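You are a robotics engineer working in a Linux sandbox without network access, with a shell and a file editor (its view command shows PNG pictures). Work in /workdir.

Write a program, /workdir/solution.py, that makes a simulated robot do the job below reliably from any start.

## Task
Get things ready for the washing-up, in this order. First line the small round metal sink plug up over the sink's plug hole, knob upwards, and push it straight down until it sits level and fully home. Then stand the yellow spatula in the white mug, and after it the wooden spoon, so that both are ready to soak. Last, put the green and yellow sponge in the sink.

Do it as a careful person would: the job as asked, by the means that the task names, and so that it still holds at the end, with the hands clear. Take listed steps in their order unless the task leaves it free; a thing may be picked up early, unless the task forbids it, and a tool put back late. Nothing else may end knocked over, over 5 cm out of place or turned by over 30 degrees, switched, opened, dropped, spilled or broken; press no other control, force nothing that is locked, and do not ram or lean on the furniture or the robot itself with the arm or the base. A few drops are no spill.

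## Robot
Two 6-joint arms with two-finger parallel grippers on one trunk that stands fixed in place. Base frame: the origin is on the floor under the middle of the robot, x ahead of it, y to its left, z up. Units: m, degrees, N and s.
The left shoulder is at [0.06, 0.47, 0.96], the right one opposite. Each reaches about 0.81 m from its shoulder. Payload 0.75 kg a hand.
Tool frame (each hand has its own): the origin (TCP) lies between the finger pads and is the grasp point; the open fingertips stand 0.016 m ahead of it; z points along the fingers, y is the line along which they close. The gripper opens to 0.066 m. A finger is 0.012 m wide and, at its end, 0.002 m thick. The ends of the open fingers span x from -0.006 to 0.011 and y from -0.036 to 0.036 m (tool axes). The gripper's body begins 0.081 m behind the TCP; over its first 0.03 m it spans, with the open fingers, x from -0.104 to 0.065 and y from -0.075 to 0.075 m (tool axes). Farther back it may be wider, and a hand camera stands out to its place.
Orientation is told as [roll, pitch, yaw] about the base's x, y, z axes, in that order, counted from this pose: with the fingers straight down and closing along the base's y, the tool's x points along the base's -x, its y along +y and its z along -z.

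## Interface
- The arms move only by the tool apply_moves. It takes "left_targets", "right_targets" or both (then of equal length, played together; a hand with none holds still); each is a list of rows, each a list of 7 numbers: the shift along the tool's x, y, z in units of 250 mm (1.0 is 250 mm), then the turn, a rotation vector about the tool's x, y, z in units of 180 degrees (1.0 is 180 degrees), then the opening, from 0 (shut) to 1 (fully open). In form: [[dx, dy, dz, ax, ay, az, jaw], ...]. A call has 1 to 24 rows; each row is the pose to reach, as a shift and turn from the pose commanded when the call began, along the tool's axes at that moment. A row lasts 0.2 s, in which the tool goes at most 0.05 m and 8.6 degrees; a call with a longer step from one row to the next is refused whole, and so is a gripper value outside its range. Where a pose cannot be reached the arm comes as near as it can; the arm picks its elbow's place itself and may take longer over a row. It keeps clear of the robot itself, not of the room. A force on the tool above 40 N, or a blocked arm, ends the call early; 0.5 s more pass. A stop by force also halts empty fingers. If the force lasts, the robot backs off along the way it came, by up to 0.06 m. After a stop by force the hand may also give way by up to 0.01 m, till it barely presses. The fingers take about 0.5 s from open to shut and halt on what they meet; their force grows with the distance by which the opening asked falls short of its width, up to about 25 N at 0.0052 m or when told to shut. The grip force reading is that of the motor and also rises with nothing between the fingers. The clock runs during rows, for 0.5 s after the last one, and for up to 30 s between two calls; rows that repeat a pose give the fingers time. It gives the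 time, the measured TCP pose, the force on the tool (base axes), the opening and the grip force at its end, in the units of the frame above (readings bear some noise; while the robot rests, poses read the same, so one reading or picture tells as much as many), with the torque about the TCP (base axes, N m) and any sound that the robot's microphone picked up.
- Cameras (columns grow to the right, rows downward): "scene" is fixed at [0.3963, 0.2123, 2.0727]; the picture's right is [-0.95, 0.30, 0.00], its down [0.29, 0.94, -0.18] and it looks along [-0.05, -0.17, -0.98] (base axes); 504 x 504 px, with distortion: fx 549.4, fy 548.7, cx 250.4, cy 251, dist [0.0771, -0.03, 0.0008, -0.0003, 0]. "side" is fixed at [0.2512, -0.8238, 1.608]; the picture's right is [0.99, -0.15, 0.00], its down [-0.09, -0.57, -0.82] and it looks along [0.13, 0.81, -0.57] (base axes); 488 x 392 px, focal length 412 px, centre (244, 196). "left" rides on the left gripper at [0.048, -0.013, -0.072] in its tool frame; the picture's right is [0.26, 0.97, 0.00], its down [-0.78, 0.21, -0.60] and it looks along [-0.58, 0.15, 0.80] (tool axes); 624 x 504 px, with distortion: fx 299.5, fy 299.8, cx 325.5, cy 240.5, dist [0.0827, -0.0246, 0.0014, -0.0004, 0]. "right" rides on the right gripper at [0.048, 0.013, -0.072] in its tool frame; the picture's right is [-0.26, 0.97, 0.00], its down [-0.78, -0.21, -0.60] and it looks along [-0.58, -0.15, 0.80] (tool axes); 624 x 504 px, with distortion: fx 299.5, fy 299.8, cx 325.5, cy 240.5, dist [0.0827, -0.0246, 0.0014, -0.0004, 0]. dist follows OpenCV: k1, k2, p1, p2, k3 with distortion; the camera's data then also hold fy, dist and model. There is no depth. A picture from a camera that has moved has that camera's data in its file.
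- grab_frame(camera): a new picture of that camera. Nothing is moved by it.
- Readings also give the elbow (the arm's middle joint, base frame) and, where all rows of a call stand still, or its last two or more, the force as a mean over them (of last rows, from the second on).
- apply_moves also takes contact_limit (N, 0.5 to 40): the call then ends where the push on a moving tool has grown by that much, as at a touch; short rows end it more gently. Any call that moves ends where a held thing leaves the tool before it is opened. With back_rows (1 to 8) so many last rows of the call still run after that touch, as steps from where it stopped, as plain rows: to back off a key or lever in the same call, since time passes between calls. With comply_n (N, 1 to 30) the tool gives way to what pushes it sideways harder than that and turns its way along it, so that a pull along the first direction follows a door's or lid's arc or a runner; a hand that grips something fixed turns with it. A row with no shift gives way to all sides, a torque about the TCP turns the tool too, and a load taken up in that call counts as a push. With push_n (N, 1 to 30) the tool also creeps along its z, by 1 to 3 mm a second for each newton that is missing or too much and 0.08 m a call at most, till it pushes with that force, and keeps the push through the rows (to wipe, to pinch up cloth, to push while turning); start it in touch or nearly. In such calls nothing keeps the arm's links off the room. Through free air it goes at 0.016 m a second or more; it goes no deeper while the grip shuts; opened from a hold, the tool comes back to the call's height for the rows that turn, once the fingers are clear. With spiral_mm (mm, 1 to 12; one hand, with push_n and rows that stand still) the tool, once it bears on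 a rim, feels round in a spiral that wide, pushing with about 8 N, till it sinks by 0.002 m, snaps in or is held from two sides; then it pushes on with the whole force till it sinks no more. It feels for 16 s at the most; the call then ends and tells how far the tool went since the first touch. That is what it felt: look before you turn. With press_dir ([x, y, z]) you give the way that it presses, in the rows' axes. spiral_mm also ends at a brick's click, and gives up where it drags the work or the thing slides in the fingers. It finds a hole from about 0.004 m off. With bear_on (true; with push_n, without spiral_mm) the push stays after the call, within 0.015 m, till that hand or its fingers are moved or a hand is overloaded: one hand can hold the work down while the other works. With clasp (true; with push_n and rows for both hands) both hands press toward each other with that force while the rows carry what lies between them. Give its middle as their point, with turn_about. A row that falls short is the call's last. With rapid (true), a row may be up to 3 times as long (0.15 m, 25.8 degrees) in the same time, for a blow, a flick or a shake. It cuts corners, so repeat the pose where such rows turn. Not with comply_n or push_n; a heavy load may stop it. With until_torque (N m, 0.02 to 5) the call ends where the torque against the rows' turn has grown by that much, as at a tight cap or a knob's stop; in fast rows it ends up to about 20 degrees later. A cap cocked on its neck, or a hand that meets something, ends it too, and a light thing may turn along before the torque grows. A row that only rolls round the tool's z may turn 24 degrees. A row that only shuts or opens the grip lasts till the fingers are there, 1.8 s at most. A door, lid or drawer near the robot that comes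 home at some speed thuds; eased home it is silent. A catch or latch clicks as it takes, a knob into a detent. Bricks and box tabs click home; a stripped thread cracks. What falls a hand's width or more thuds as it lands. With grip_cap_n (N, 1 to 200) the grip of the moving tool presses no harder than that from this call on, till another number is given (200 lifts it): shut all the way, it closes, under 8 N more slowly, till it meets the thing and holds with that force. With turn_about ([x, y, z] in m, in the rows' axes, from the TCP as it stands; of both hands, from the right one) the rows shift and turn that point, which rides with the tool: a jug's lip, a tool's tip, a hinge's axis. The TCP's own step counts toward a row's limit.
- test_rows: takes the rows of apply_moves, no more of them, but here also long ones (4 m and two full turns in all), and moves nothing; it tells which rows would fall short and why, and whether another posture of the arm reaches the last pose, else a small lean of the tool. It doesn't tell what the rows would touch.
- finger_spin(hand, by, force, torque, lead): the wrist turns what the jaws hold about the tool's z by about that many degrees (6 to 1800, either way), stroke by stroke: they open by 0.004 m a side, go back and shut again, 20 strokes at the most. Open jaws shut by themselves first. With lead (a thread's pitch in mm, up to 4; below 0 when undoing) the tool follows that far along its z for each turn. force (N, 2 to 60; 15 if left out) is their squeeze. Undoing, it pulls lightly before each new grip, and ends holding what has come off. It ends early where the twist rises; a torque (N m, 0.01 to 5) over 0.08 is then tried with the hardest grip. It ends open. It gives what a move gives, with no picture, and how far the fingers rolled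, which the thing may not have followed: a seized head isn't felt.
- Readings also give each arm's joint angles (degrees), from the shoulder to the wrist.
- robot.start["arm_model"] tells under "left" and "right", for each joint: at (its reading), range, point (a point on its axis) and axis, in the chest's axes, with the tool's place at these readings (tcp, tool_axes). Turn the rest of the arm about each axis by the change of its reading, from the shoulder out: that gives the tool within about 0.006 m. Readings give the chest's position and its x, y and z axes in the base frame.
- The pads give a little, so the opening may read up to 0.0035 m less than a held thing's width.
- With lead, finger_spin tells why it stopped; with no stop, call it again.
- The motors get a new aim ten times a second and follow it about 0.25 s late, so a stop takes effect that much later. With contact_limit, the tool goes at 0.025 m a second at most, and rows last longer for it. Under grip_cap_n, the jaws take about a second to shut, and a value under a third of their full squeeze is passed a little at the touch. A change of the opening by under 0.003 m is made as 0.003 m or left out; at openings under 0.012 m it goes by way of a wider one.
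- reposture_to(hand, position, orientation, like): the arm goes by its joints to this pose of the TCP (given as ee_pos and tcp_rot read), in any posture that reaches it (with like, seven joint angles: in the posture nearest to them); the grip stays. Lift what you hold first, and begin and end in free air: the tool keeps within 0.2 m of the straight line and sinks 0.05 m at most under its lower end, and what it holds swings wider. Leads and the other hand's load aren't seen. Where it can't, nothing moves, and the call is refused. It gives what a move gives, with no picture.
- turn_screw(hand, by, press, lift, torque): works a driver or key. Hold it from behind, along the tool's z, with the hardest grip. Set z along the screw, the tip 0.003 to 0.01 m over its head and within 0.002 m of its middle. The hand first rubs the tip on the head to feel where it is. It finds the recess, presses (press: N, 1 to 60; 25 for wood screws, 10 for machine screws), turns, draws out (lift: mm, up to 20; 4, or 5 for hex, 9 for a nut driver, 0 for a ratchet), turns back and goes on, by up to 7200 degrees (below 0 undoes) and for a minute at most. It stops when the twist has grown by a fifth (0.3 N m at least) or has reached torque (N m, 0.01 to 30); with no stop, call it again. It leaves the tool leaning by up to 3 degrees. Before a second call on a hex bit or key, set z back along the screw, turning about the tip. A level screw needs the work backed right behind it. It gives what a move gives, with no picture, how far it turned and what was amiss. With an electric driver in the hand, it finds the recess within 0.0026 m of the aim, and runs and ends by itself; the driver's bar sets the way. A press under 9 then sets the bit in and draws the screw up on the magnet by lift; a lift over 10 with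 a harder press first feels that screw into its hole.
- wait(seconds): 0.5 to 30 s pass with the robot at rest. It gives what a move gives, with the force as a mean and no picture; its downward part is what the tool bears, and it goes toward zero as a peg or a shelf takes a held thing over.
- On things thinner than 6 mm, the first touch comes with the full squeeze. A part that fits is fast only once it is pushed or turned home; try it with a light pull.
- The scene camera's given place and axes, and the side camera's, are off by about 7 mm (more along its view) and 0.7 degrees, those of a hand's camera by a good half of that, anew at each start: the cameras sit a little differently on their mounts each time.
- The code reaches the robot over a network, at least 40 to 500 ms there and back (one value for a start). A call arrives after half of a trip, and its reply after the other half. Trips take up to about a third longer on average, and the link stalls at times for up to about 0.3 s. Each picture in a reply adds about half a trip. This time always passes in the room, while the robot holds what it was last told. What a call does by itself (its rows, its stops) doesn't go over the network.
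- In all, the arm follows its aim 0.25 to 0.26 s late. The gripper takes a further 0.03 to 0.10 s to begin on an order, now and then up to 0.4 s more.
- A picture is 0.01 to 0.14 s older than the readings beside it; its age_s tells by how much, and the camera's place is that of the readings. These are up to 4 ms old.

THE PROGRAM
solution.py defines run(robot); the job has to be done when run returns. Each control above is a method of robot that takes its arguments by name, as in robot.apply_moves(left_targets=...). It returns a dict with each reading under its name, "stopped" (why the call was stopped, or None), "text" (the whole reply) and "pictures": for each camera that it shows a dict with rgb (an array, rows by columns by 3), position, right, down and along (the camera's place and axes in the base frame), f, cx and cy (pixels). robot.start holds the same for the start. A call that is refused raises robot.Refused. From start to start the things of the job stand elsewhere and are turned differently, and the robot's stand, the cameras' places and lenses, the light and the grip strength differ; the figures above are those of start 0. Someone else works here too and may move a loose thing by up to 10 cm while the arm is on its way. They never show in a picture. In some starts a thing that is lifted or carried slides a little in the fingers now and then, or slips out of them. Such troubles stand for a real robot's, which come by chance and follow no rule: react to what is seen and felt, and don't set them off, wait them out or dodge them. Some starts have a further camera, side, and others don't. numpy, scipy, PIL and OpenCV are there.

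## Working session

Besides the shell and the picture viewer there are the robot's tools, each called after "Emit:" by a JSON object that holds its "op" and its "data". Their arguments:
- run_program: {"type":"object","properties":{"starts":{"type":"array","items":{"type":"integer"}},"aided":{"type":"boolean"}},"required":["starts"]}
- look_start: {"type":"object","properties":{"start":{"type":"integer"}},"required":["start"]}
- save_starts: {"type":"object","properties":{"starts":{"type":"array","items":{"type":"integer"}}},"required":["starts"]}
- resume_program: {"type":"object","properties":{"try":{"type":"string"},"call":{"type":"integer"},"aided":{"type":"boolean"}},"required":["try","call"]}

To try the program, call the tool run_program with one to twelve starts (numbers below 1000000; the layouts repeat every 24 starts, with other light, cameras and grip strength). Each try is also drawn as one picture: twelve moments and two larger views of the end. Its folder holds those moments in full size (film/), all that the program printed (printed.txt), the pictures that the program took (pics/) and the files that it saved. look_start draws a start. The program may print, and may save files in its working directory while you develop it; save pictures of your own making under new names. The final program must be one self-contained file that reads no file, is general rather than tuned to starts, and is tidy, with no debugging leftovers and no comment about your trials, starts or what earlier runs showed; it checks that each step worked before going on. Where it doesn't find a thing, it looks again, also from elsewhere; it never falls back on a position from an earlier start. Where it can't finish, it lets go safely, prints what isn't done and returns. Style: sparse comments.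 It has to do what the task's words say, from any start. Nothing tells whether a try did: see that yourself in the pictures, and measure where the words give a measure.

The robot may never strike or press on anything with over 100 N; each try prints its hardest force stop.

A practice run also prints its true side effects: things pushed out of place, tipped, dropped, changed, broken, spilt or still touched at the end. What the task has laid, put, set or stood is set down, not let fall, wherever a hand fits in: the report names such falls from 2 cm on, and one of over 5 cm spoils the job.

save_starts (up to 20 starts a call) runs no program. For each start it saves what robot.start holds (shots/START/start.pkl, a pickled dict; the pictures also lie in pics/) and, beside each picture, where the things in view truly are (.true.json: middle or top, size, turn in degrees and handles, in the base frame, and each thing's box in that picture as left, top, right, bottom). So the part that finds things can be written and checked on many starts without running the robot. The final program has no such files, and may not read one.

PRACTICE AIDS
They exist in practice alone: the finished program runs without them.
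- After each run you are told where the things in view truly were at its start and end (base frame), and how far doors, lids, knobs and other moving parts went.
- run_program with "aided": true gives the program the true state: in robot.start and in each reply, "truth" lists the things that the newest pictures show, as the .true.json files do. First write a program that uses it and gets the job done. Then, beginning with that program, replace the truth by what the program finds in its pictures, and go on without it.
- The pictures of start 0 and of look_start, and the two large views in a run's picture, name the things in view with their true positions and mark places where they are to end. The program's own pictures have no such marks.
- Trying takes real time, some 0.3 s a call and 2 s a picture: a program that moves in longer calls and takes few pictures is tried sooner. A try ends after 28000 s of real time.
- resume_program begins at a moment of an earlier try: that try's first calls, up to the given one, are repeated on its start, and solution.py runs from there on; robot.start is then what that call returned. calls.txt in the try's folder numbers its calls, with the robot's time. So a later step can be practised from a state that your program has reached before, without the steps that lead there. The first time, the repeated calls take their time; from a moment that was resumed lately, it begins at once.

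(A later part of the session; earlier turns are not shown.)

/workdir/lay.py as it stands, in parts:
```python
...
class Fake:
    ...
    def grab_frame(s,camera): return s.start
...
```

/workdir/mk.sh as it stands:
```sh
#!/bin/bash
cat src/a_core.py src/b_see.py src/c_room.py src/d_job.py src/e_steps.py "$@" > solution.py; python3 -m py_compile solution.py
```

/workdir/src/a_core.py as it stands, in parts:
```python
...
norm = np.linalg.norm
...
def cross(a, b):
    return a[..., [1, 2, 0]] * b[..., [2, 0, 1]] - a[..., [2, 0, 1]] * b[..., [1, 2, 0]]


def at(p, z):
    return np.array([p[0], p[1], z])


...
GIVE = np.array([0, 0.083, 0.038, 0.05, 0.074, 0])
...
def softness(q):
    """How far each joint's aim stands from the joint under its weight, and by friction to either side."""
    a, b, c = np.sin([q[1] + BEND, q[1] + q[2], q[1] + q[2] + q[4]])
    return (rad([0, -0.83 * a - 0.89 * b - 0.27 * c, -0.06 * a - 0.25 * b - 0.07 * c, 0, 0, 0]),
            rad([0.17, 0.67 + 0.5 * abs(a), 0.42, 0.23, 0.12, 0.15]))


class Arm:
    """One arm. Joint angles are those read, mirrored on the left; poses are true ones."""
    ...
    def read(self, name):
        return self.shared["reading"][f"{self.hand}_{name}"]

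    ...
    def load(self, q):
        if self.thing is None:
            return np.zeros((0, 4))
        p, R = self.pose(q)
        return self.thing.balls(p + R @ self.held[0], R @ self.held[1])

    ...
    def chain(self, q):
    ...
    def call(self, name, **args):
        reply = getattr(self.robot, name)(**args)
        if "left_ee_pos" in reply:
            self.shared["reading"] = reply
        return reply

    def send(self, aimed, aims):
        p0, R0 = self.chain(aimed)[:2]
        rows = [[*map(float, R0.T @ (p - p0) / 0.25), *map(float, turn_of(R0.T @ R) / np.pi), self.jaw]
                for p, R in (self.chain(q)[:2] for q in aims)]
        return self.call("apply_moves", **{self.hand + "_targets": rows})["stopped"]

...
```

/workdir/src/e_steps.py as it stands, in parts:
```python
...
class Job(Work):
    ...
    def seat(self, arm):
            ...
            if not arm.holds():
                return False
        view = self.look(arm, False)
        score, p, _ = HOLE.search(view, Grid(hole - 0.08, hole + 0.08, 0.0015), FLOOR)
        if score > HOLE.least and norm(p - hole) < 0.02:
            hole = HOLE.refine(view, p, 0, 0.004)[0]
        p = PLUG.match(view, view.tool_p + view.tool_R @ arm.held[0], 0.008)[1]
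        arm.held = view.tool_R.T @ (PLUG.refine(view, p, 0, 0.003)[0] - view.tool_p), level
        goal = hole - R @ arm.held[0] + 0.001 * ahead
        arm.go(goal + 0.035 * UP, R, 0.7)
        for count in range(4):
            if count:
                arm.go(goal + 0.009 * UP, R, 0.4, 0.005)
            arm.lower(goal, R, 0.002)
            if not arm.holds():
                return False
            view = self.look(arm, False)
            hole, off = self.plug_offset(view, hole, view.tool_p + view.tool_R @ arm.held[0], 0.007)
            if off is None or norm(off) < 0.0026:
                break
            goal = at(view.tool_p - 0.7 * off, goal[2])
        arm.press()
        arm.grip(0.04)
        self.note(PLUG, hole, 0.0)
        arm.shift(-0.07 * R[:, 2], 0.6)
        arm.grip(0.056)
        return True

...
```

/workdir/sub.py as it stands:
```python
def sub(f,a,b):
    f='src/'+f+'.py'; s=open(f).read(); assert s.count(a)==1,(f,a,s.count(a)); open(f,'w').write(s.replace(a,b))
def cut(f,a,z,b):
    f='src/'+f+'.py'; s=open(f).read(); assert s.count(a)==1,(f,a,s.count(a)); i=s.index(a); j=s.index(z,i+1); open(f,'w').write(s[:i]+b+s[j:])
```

Emit:
{"op": "resume_program", "data": {"try": "033_start47", "call": 57, "aided": true}}

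```text
start 47: the program ran to its end; ended at 142 s after 12 calls; force stops 1, the hardest at 40 N; side effects: run sink drain1 plug is still touched; picture: runs/034_start47/film.png
truly, at the start (base frame, m): plug middle [0.323, -0.215, 0.923], turned 25.0 degrees; kitchen sink plug hole top [0.623, -0.21, 0.74], turned -90.0 degrees; spatula middle [0.37, 0.27, 0.913], turned -99.0 degrees; mug middle [0.48, 0.318, 0.957], turned 66.0 degrees; wooden spoon middle [0.406, 0.078, 0.918], turned 176.0 degrees; sponge middle [0.33, -0.396, 0.926]; sink bowl inside top [0.593, -0.21, 0.74], turned -90.0 degrees; kettle lid middle [0.671, 0.265, 1.125], turned to -0.0 degrees (shut 0.0, open 82.0); kettle switch middle [0.573, 0.213, 0.948], turned to 0.0 degrees (shut 0.0, open 14.0)
truly, at the end (base frame, m): plug middle [0.639, -0.204, 0.753], turned -16.0 degrees; kitchen sink plug hole top [0.623, -0.21, 0.74], turned -90.0 degrees; spatula middle [0.37, 0.27, 0.913], turned -99.0 degrees; mug middle [0.48, 0.318, 0.957], turned 66.0 degrees; wooden spoon middle [0.406, 0.078, 0.918], turned 176.0 degrees; sponge middle [0.33, -0.396, 0.926]; sink bowl inside top [0.593, -0.21, 0.74], turned -90.0 degrees; tap lever middle [0.828, -0.27, 0.982], turned to 0.0 degrees (shut 0.0, open 40.0); top kitchen unit drawer middle [0.528, 0.207, 0.79], slid to 0.0 (shut 0.0, open 0.475); washing-up liquid middle [0.8, -0.53, 1.022], turned -80.0 degrees; tap spout middle [0.75, -0.21, 1.182], turned to 0.0 degrees (shut 0.0, open 60.0); second kitchen unit drawer middle [0.528, 0.207, 0.644], slid to 0.0 (shut 0.0, open 0.475); kitchen unit sink cupboard door middle [0.327, -0.209, 0.443], turned to 0.0 degrees (shut 0.0, open 94.0)
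truly, parts that move: kettle lid turns from 0 (shut) to 82 (open) degrees: -0 at the start, -0 to -0 on the way, -0 at the end; kettle switch turns from 0 (shut) to 14 (open) degrees: 0 at the start, 0 to 0 on the way, 0 at the end; top kitchen unit drawer slides from 0 (shut) to 475 (open) mm: 0 at the start, 0 to 0 on the way, 0 at the end; tap spout turns from 0 (shut) to 60 (open) degrees: 0 at the start, 0 to 0 on the way, 0 at the end; tap lever turns from 0 (shut) to 40 (open) degrees: 0 at the start, 0 to 0 on the way, 0 at the end; second kitchen unit drawer slides from 0 (shut) to 475 (open) mm: 0 at the start, 0 to 0 on the way, 0 at the end; kitchen unit sink cupboard door turns from 0 (shut) to 94 (open) degrees: 0 at the start, 0 to 0 on the way, 0 at the end
start [ 0. -1. 13.] tilt 0 tcp [0.6226, -0.2102, 0.7697] F [8.4, 3.3, 3.0] w 0.0192
push 12 [ 4.  2. 13.] tilt 0 tcp [0.6269, -0.2079, 0.7692] F [0.3, -1.0, 15.2] w 0.0192
push 22 [ 7.  3. 13.] tilt 0 tcp [0.6305, -0.2065, 0.7682] F [-13.0, -6.4, 24.4] w 0.0189
push 30 [10.  4. 13.] tilt 0 tcp [0.6351, -0.2046, 0.7631] F [-8.2, -5.3, 35.1] w 0.0186
   | stops so far: 1, the hardest at 40 N
   | stopped in row 5 (right hand): the force on the tool passed its limit at 40 N (the readings are from after the stop); the commanded pose is now the measured one
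push 30 [12.  5. 14.] tilt 0 tcp [0.6367, -0.2036, 0.7635] F [-15.7, -7.4, 0.7] w 0.0186
   | the right tool went since the first touch: [0.0005, -0.001, -0.0001]
   | stops so far: 1, the hardest at 40 N
spiral [16.  6. 13.] tilt 0 tcp [0.6408, -0.2027, 0.7632] F [26.7, 13.1, 7.4] w 0.0186
```

```bash
cd /workdir && python3 -c "
import pickle
m=pickle.load(open('runs/033_start47/mv.pkl','rb'))
print([x['shoulder'] for x in m if x['hand']=='right'][0].tolist())" > /tmp/sh.txt; cat /tmp/sh.txt
cat > src/exp14.py <<EOF
def run(robot):
    sh={'reading':robot.start}
    R=Arm.__new__(Arm); R.robot,R.hand,R.shared=robot,'right',sh
    R.side=-1; R.sign=np.ones(6); R.shoulder=np.array($(cat /tmp/sh.txt)); R.jaw=0.0; R.fixes=[]
    HT=np.array([0.623,-0.21,0.74])
    def off(tag):
        t={t['name']:t for t in robot.grab_frame(camera='right')['truth']}['plug']; d=np.array(t['centre'])-HT; print(tag,np.round(d*1000),'tilt',t['tilt'],'tcp',R.read('ee_pos'),'F',R.read('contact_force'),'w',R.read('width')); return d
    R.call('wait',seconds=0.5); off('start')
    q=R.q; p,_,axes,points=R.chain(q); sag,stick=softness(q); aimed=q+sag+stick*[0,1,0,0,0,0]*0.5
    for k in (1.0,1.3,1.6,1.8,2.0):
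        firm=q+sag+stick*[0,1,0,0,0,0]-k*GIVE*cross(axes,p-points)[:,2]
        s=R.send(aimed,[aimed+(firm-aimed)*min(1,t) for t in np.linspace(0.15,1.8,10)]); aimed=firm
        for l in sh['reading']['text'].split('\n'):
            if not l.startswith(('time','left','right','chest','truth')) and l.strip(): print('   |',l[:160])
        off('press x%.1f'%k)
        if s: break
EOF
cat src/a_core.py src/exp14.py > solution.py
```

```text
[0.0601, -0.4699, 0.9599]
```

Emit:
{"op": "resume_program", "data": {"try": "033_start47", "call": 57, "aided": true}}

```text
start 47: the program ran to its end; ended at 129 s after 12 calls; force stops 0; side effects: run sink drain1 plug is still touched; picture: runs/035_start47/film.png
truly, at the start (base frame, m): plug middle [0.323, -0.215, 0.923], turned 25.0 degrees; kitchen sink plug hole top [0.623, -0.21, 0.74], turned -90.0 degrees; spatula middle [0.37, 0.27, 0.913], turned -99.0 degrees; mug middle [0.48, 0.318, 0.957], turned 66.0 degrees; wooden spoon middle [0.406, 0.078, 0.918], turned 176.0 degrees; sponge middle [0.33, -0.396, 0.926]; sink bowl inside top [0.593, -0.21, 0.74], turned -90.0 degrees; kettle lid middle [0.671, 0.265, 1.125], turned to -0.0 degrees (shut 0.0, open 82.0); kettle switch middle [0.573, 0.213, 0.948], turned to 0.0 degrees (shut 0.0, open 14.0)
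truly, at the end (base frame, m): plug middle [0.622, -0.21, 0.753], turned -19.0 degrees; kitchen sink plug hole top [0.623, -0.21, 0.74], turned -90.0 degrees; spatula middle [0.37, 0.27, 0.913], turned -99.0 degrees; mug middle [0.48, 0.318, 0.957], turned 66.0 degrees; wooden spoon middle [0.406, 0.078, 0.918], turned 176.0 degrees; sponge middle [0.33, -0.396, 0.926]; sink bowl inside top [0.593, -0.21, 0.74], turned -90.0 degrees; tap lever middle [0.828, -0.27, 0.982], turned to 0.0 degrees (shut 0.0, open 40.0); top kitchen unit drawer middle [0.528, 0.207, 0.79], slid to 0.0 (shut 0.0, open 0.475); washing-up liquid middle [0.8, -0.53, 1.022], turned -80.0 degrees; kitchen unit sink cupboard door middle [0.327, -0.209, 0.443], turned to 0.0 degrees (shut 0.0, open 94.0); tap spout middle [0.75, -0.21, 1.182], turned to 0.0 degrees (shut 0.0, open 60.0); second kitchen unit drawer middle [0.528, 0.207, 0.644], slid to 0.0 (shut 0.0, open 0.475)
truly, parts that move: kettle lid turns from 0 (shut) to 82 (open) degrees: -0 at the start, -0 to -0 on the way, -0 at the end; kettle switch turns from 0 (shut) to 14 (open) degrees: 0 at the start, 0 to 0 on the way, 0 at the end; tap lever turns from 0 (shut) to 40 (open) degrees: 0 at the start, 0 to 0 on the way, 0 at the end; top kitchen unit drawer slides from 0 (shut) to 475 (open) mm: 0 at the start, 0 to 0 on the way, 0 at the end; tap spout turns from 0 (shut) to 60 (open) degrees: 0 at the start, 0 to 0 on the way, 0 at the end; kitchen unit sink cupboard door turns from 0 (shut) to 94 (open) degrees: 0 at the start, 0 to 0 on the way, 0 at the end; second kitchen unit drawer slides from 0 (shut) to 475 (open) mm: 0 at the start, 0 to 0 on the way, 0 at the end
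start [ 0. -1. 13.] tilt 0 tcp [0.6226, -0.2102, 0.7697] F [8.4, 3.3, 3.0] w 0.0192
press x1.0 [ 0. -1. 13.] tilt 0 tcp [0.6227, -0.2102, 0.7695] F [-18.3, -9.5, 21.7] w 0.0192
press x1.3 [ 0.  0. 13.] tilt 0 tcp [0.6228, -0.2099, 0.769] F [1.7, 0.3, 27.4] w 0.0192
press x1.6 [-1.  0. 13.] tilt 0 tcp [0.6214, -0.2103, 0.7632] F [-6.9, -3.9, 28.1] w 0.0192
press x1.8 [-1.  0. 13.] tilt 0 tcp [0.6214, -0.2104, 0.7629] F [-2.7, -1.3, 33.4] w 0.0189
press x2.0 [-1.  0. 13.] tilt 0 tcp [0.6214, -0.2105, 0.7629] F [2.5, 0.4, 37.8] w 0.0189
```

```bash
cd /workdir && for s in 40 41 42 43 44 45 46 47; do echo "== $s"; grep -B7 -A6 "pressF" runs/033_start$s/log.txt | grep -E "TRUE plug|view|PUSH|pressF|mv r" | cut -c1-135; done
```

```text
== 40
    mv r 72.3 n 5 to [ 0.6292 -0.1075  0.8091] err [0.2 0.4 0. ] 0.2 q [33 54 57  0 36  0] F [-7 -4  4] w 0.0196 
    mv r 74.0 n 2 to [ 0.6285 -0.1083  0.7716] err [-0.5 -0.4 -0.4] 0.4 q [32 58 58  1 33 -1] F [-19 -12   6] w 0.0196 
      TRUE plug (0.622, -0.109, 0.754) 91.0 0
  view 10 right t 75.2  fixed False tcp [ 0.6288 -0.1082  0.7717] innov [0.3 0.1 0. ] [ 0.1 -0.1 -0. ]
      pressF [-15.7, -10.5, 21.9]
      pressF [-2.1, -1.4, -4.2]
   press PUSH at [ 0.6299 -0.1079  0.7721]
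    mv r 84.1 n 4 to [ 0.5978 -0.1292  0.8253] err [-0.7 -0.7 -6. ] 0.2 q [32 45 73  0 30 -1] F [21 14 -6] w 0.0406 
      TRUE plug (0.624, -0.108, 0.753) 91.0 0
== 41
    mv r 64.7 n 5 to [ 0.5631 -0.2557  0.8079] err [-0.5  0.8 -0.1] 0.3 q [22 42 76  2 50 -4] F [-18  -6   2] w 0.0196 
    mv r 66.3 n 2 to [ 0.5647 -0.2586  0.7714] err [ 1.  -2.   0.4] 0.4 q [22 46 76  1 45 -4] F [4 2 6] w 0.0196 
      TRUE plug (0.574, -0.263, 0.753) 10.0 0
  view 9 right t 67.4  fixed False tcp [ 0.5648 -0.2586  0.7712] innov [ 0.1  0.  -0.2] [ 0. -0. -0.]
      pressF [-16.4, -7.4, 21.9]
      pressF [6.5, 2.2, -4.4]
   press PUSH at [ 0.5655 -0.2584  0.7716]
    mv r 74.8 n 4 to [ 0.5522 -0.2641  0.8369] err [ 0.1 -1.1 -3.4] 0.3 q [21 37 79  1 51 -4] F [20  8 -6] w 0.0405 
      TRUE plug (0.575, -0.263, 0.753) 10.0 0
== 42
    mv r 79.8 n 1 to [ 0.6223 -0.2151  0.775 ] err [-1.4 -0.9 -4.7] 0.6 q [24 56 56  2 52  3] F [20  9 -9] w 0.0192 
    mv r 81.3 n 1 to [ 0.6235 -0.2144  0.7707] err [-0.2 -0.3  2.1] 0.3 q [24 56 56  3 51  2] F [-15  -5   3] w 0.0192 
      TRUE plug (0.623, -0.211, 0.756) -148.0 1
  view 12 right t 82.5  fixed False tcp [ 0.6236 -0.2145  0.7705] innov [ 0.1 -0.1 -0.2] [-0. -0. -0.]
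      pressF [-5.4, -2.4, 19.0]
      pressF [-5.1, -4.0, -6.5]
   press PUSH at [ 0.6237 -0.2144  0.7692]
    mv r 90.8 n 4 to [ 0.6085 -0.2216  0.8359] err [-0.6 -0.9 -3.2] 0.2 q [24 46 62  2 55  2] F [22 10 -4] w 0.04 
      TRUE plug (0.623, -0.211, 0.753) -149.0 0
== 43
    mv r 79.7 n 1 to [ 0.6742 -0.1711  0.7734] err [-1.3 -1.1 -2.7] 0.5 q [28 61 51 -3 31  1] F [-6 -2 -8] w 0.0191 
    mv r 81.5 n 1 to [ 0.676  -0.1707  0.7688] err [ 0.4 -0.6  3.7] 0.5 q [28 61 53 -4 28  2] F [-16 -10   6] w 0.0191 
      TRUE plug (0.678, -0.161, 0.754) 167.0 1
  view 10 right t 82.9  fixed False tcp [ 0.6758 -0.1707  0.7687] innov [-0.2  0.  -0.1] [-0.   0.1  0. ]
      pressF [-12.5, -7.6, 21.6]
      pressF [2.7, 1.2, -3.8]
   press PUSH at [ 0.6764 -0.1705  0.7651]
    mv r 92.1 n 4 to [ 0.6394 -0.1882  0.816 ] err [-0.4  0.1 -6.5] 0.4 q [28 47 71 -4 25  2] F [23 12 -6] w 0.0399 
      TRUE plug (0.678, -0.16, 0.753) 167.0 0
    mv r 138.1 n 1 to [ 0.6686 -0.171   0.7774] err [-2.4 -1.6 -6.8] 0.7 q [28 59 55 -4 29  2] F [15 10 -9] w 0.0188 
    mv r 139.6 n 1 to [ 0.6704 -0.1696  0.7843] err [-0.7 -0.3  0. ] 0.2 q [28 59 54 -3 30  2] F [-6 -2 -6] w 0.0188 
    mv r 141.4 n 1 to [ 0.6727 -0.1687  0.7771] err [1.6 0.6 3.9] 0.4 q [28 60 54 -4 28  2] F [7 4 4] w 0.0188 
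  view 17 right t 142.8  fixed False tcp [ 0.6729 -0.1687  0.7769] innov [ 0.2  0.1 -0.2] [-0.  -0.1  0.1]
      pressF [7.2, 2.8, 17.9]
      pressF [12.7, 6.9, -6.2]
   press PUSH at [ 0.6717 -0.1696  0.7698]
    mv r 152.0 n 4 to [ 0.6345 -0.1887  0.8229] err [-0.3 -1.2 -4.2] 0.5 q [28 46 72 -5 25  3] F [22 11 -5] w 0.0399 
  view 18 right t 154.8  fixed False tcp [ 0.6341 -0.1889  0.8229] innov [-0.2  0.1  0.2] [-0.  0.  0.]
    mv r 211.9 n 1 to [ 0.6687 -0.1723  0.7814] err [ 0.6 -1.   0.9] 0.3 q [28 58 56 -5 29  3] F [19 11 -8] w 0.0188 
    mv r 213.8 n 1 to [ 0.6671 -0.1711  0.7721] err [-1.   0.1  2.5] 0.4 q [28 59 57 -3 27  2] F [2 2 6] w 0.0188 
      TRUE plug (0.672, -0.16, 0.754) 135.0 1
  view 26 right t 215.2  fixed False tcp [ 0.6672 -0.1712  0.772 ] innov [ 0.2 -0.  -0.1] [ 0.  -0.1 -0. ]
      pressF [-8.5, -5.1, 18.9]
      pressF [-0.4, 0.8, -4.0]
   press PUSH at [ 0.667  -0.1713  0.7665]
    mv r 224.4 n 4 to [ 0.6299 -0.1896  0.8185] err [-0.6 -0.2 -5.4] 0.5 q [28 46 73 -4 24  2] F [21 11 -7] w 0.0399 
      TRUE plug (0.672, -0.16, 0.753) 135.0 0
== 44
    mv r 62.4 n 5 to [ 0.5791 -0.1595  0.8086] err [-0.6 -0.2 -0.6] 0.3 q [31 52 57  1 60  0] F [-24 -13   1] w 0.0198 
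    mv r 64.0 n 2 to [ 0.5811 -0.1612  0.7722] err [ 1.3 -1.9  0. ] 0.6 q [31 56 56  1 57 -1] F [-17 -11   4] w 0.0198 
      TRUE plug (0.574, -0.161, 0.754) -28.0 0
  view 9 right t 65.1  fixed False tcp [ 0.5813 -0.1611  0.7721] innov [ 0.2  0.2 -0.1] [ 0.1 -0.   0. ]
      pressF [-10.6, -6.3, 19.9]
      pressF [25.6, 15.4, -6.0]
   press PUSH at [ 0.5834 -0.1603  0.7711]
    mv r 72.6 n 4 to [ 0.569  -0.1674  0.8372] err [-0.2  0.4 -1.2] 0.0 q [31 47 61  1 61 -1] F [19 12 -5] w 0.0396 
      TRUE plug (0.576, -0.16, 0.753) -29.0 0
== 45
    mv r 72.3 n 5 to [ 0.5659 -0.257   0.8073] err [ 0.6 -0.1  0.7] 0.2 q [22 42 76  1 49  2] F [-17  -6   2] w 0.0191 
    mv r 74.2 n 2 to [ 0.5641 -0.2577  0.7706] err [-1.2 -0.8  1. ] 0.3 q [22 45 77  0 45  3] F [1 0 7] w 0.0191 
      TRUE plug (0.571, -0.259, 0.754) 136.0 1
  view 9 right t 75.6  fixed False tcp [ 0.5642 -0.2577  0.7702] innov [ 0.1  0.  -0.4] [ 0. -0. -0.]
      pressF [-2.2, -1.2, 23.4]
      pressF [14.7, 5.3, -5.0]
   press PUSH at [ 0.5653 -0.2574  0.7697]
    mv r 84.8 n 4 to [ 0.5508 -0.2635  0.8333] err [-1.3 -0.6 -5.1] 0.6 q [22 36 80  0 51  3] F [14  6 -6] w 0.04 
      TRUE plug (0.572, -0.259, 0.753) 135.0 0
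== 46
    mv r 68.5 n 5 to [ 0.5541 -0.1887  0.812 ] err [-2.6  2.2  1.8] 0.3 q [27 46 67  1 55 -5] F [-23 -11   0] w 0.0195 
    mv r 70.2 n 2 to [ 0.5571 -0.1927  0.7735] err [ 0.4 -1.8  0.3] 0.5 q [26 50 67  2 51 -6] F [-21  -9   6] w 0.0195 
      TRUE plug (0.573, -0.212, 0.754) -17.0 0
  view 9 right t 71.4  fixed False tcp [ 0.5575 -0.1926  0.7735] innov [ 0.4  0.1 -0. ] [ 0. -0. -0.]
      pressF [8.5, 3.4, 21.0]
      pressF [11.5, 5.5, -5.6]
   press PUSH at [ 0.5608 -0.1911  0.7741]
    mv r 79.4 n 4 to [ 0.547  -0.1977  0.8396] err [-1.3  0.6 -3.4] 0.1 q [26 41 71  1 55 -5] F [21 10 -6] w 0.0405 
      TRUE plug (0.577, -0.21, 0.753) -17.0 0
== 47
    mv r 106.0 n 1 to [ 0.6265 -0.2078  0.777 ] err [ 0.2  0.1 -4.5] 0.7 q [25 57 54  0 53  2] F [-2 -1 -9] w 0.0192 
    mv r 107.9 n 1 to [ 0.6253 -0.2088  0.7695] err [-1.  -0.8 -1. ] 0.2 q [25 56 56 -1 50  2] F [12  5  3] w 0.0192 
      TRUE plug (0.623, -0.211, 0.754) -21.0 0
  view 14 right t 109.3  fixed False tcp [ 0.6253 -0.2087  0.7693] innov [ 0.   0.1 -0.2] [-0.  -0.   0.1]
      pressF [-7.3, -2.4, 19.0]
      pressF [-3.2, -1.4, -8.1]
   press PUSH at [ 0.6249 -0.2084  0.7693]
    mv r 118.3 n 4 to [ 0.6055 -0.2175  0.8374] err [0.4 0.  0.7] 0.6 q [25 45 64 -1 53  2] F [15  7 -6] w 0.0403 
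      TRUE plug (0.622, -0.21, 0.753) -21.0 0
```

```bash
cd /workdir && cat x11.py; python3 x11.py | grep -E "^03[0-3]" | cut -c1-260
```

```text
import re,glob,numpy as np
np.set_printoptions(precision=1,suppress=True)
for r in sorted([f[:-8] for f in glob.glob('runs/0[3-9]*/log.txt')]):
    hole=None; out=[]; plug=None
    for l in open(r+'/log.txt'):
        m=re.search(r'TRUE kitchen sink plug hole \(([^)]*)\)',l)
        if m: hole=np.array(eval(m.group(1)))
        m=re.search(r'TRUE plug \(([^)]*)\)',l)
        if m: plug=np.array(eval(m.group(1)))
        if 'PUSH' in l: out.append('PUSH')
        m=re.search(r'plug_offset \[[^\]]*\] \[([^\]]*)\]',l)
        if m and hole is not None:
            e=np.array([float(x) for x in m.group(1).split()])[:2]
            out.append('t(%2.0f,%2.0f) m(%4.1f,%4.1f)'%(*((plug-hole)[:2]*1000),*e))
    print(r[5:],' '.join(out))
030_start0 t(-1, 0) m(-1.7,-0.5) t(-3,-4) m(-2.6,-4.2) t(-1, 1) m(-4.0, 2.5) t( 4,-3) m( 0.1,-0.9) t( 2,-5) m( 3.5,-4.0)
030_start13 t(-1, 0) m(-1.5,-0.5) t(-3,-1) m(-1.4,-0.7)
030_start16 t(-1, 1) m(-2.9, 1.6) t( 2,-2) m(-0.4,-1.1) t( 2,-3) m( 3.1,-1.6)
030_start17 
030_start18 t(-1, 0) m(-1.0,-0.9) t( 3, 1) m( 1.4, 1.0)
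030_start20 t(-1,-2) m(-0.6,-1.5) t(-3,-5) m(-2.8,-4.5) t(-2,-1) m(-2.8,-0.7) t(-1, 1) m(-1.7, 2.0) t( 0, 1) m( 1.0, 1.2) t(-1, 1) m(-0.5,-0.6)
030_start21 t(-3, 0) m(-3.5,-0.3) t( 0, 1) m(-0.4, 0.5) t(-2, 0) m(-3.1,-0.5)
030_start22 t(-1, 0) m(-1.2,-0.5) t(-4,-2) m(-5.1,-3.2) t(-3, 2) m(-2.2, 0.6) t(-2, 0) m(-2.3,-1.3) t( 0, 1) m( 1.8, 0.3) t(-4,-1) m(-6.7,-1.0) t(-3, 3) m(-3.6, 2.4) t( 1, 1) m( 1.9, 0.9) t( 1,-1) m( 2.2,-0.8) t( 0, 1) m( 0.6, 0.6) t(-4,-1) m(-6.3,-2.9) t(-3, 
032_start0 t( 0,-1) m( 0.4,-1.2) PUSH t( 1,-1) m(-0.1,-0.5)
032_start1 t( 0, 1) m( 0.3, 1.6) PUSH t( 2, 2) m( 2.6, 1.0)
032_start16 t( 4,-4) m( 2.4,-1.4) t( 4,-2) m( 2.2,-0.2) PUSH t( 4,-2) m( 5.1,-1.1) t( 2,-6) m( 0.6,-4.4) t( 1,-2) m( 0.8,-1.8) PUSH t( 2,-2) m( 3.2,-0.8)
032_start17 t(-1, 0) m(-0.5,-0.3) PUSH t(-6,11) m(-5.4,11.1) t( 0,-1) m( 1.3,-1.0) PUSH t( 0,-1) m(-0.6,-3.1)
032_start2 t(-1, 0) m( 1.1,-0.6) PUSH t( 0, 0) m( 0.3,-1.9)
032_start22 t(-2, 2) m(-1.1, 0.6) PUSH t(-2, 1) m(-3.1, 0.5)
032_start3 t(-1, 0) m( 0.7, 0.7) PUSH t( 3, 1) m( 2.8, 0.5)
032_start8 t(-2,-1) m(-1.7,-1.9) PUSH t( 0, 0) m(-1.7,-0.3)
033_start40 t(-1, 1) m(-1.9, 1.2) PUSH t( 1, 2) m(-1.4, 1.0)
033_start41 t( 1,-2) m( 1.5,-1.3) PUSH t( 2,-2) m( 0.7,-1.9)
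033_start42 t(-1,-1) m(-3.4,-0.5) t( 3,-1) m( 3.2, 0.2) t( 0,-1) m(-0.7,-0.2) PUSH t( 0,-1) m(-0.8,-1.7)
033_start43 t( 7, 2) m( 3.8, 2.7) t( 5,-1) m( 2.3, 1.1) PUSH t( 5, 0) m( 5.0, 0.3) t( 8, 2) m( 6.9, 0.7) t( 4, 3) m( 2.9, 2.3) t( 4, 2) m( 2.6, 0.7) t( 4, 2) m( 2.5, 0.9) PUSH t( 4, 2) m( 3.6, 3.2) t(-1, 1) m( 1.6, 2.6) t(-1, 0) m(-1.5,-0.3) PUSH t(-1, 0) m(-0
033_start44 t( 1, 0) m(-0.3,-0.7) PUSH t( 3, 1) m( 0.6,-0.8)
033_start45 t(-2, 1) m(-2.5, 0.4) PUSH t(-1, 1) m(-0.5, 1.9)
033_start46 t( 0,-2) m( 1.6,-1.3) PUSH t( 4, 0) m( 3.1,-1.0)
033_start47 t(-2, 0) m(-3.2,-0.3) t( 0,-1) m(-1.6,-0.6) PUSH t(-1, 0) m(-0.6,-0.6)
```

```bash
cd /workdir && python3 - <<'EOF'
from sub import *
sub('e_steps',"""        goal = hole - R @ arm.held[0] + 0.001 * ahead
""","""        goal, creep = hole - R @ arm.held[0], 0.001 * ahead
""")
sub('e_steps',"""            if off is None or norm(off) < 0.0026:
                break
            goal = at(view.tool_p - 0.7 * off, goal[2])
""","""            if off is None or norm(off + creep) < 0.0026:
                break
            goal = at(view.tool_p - 0.7 * (off + creep), goal[2])
""")
EOF
./mk.sh src/dev.py
```

```text
(no output)
```

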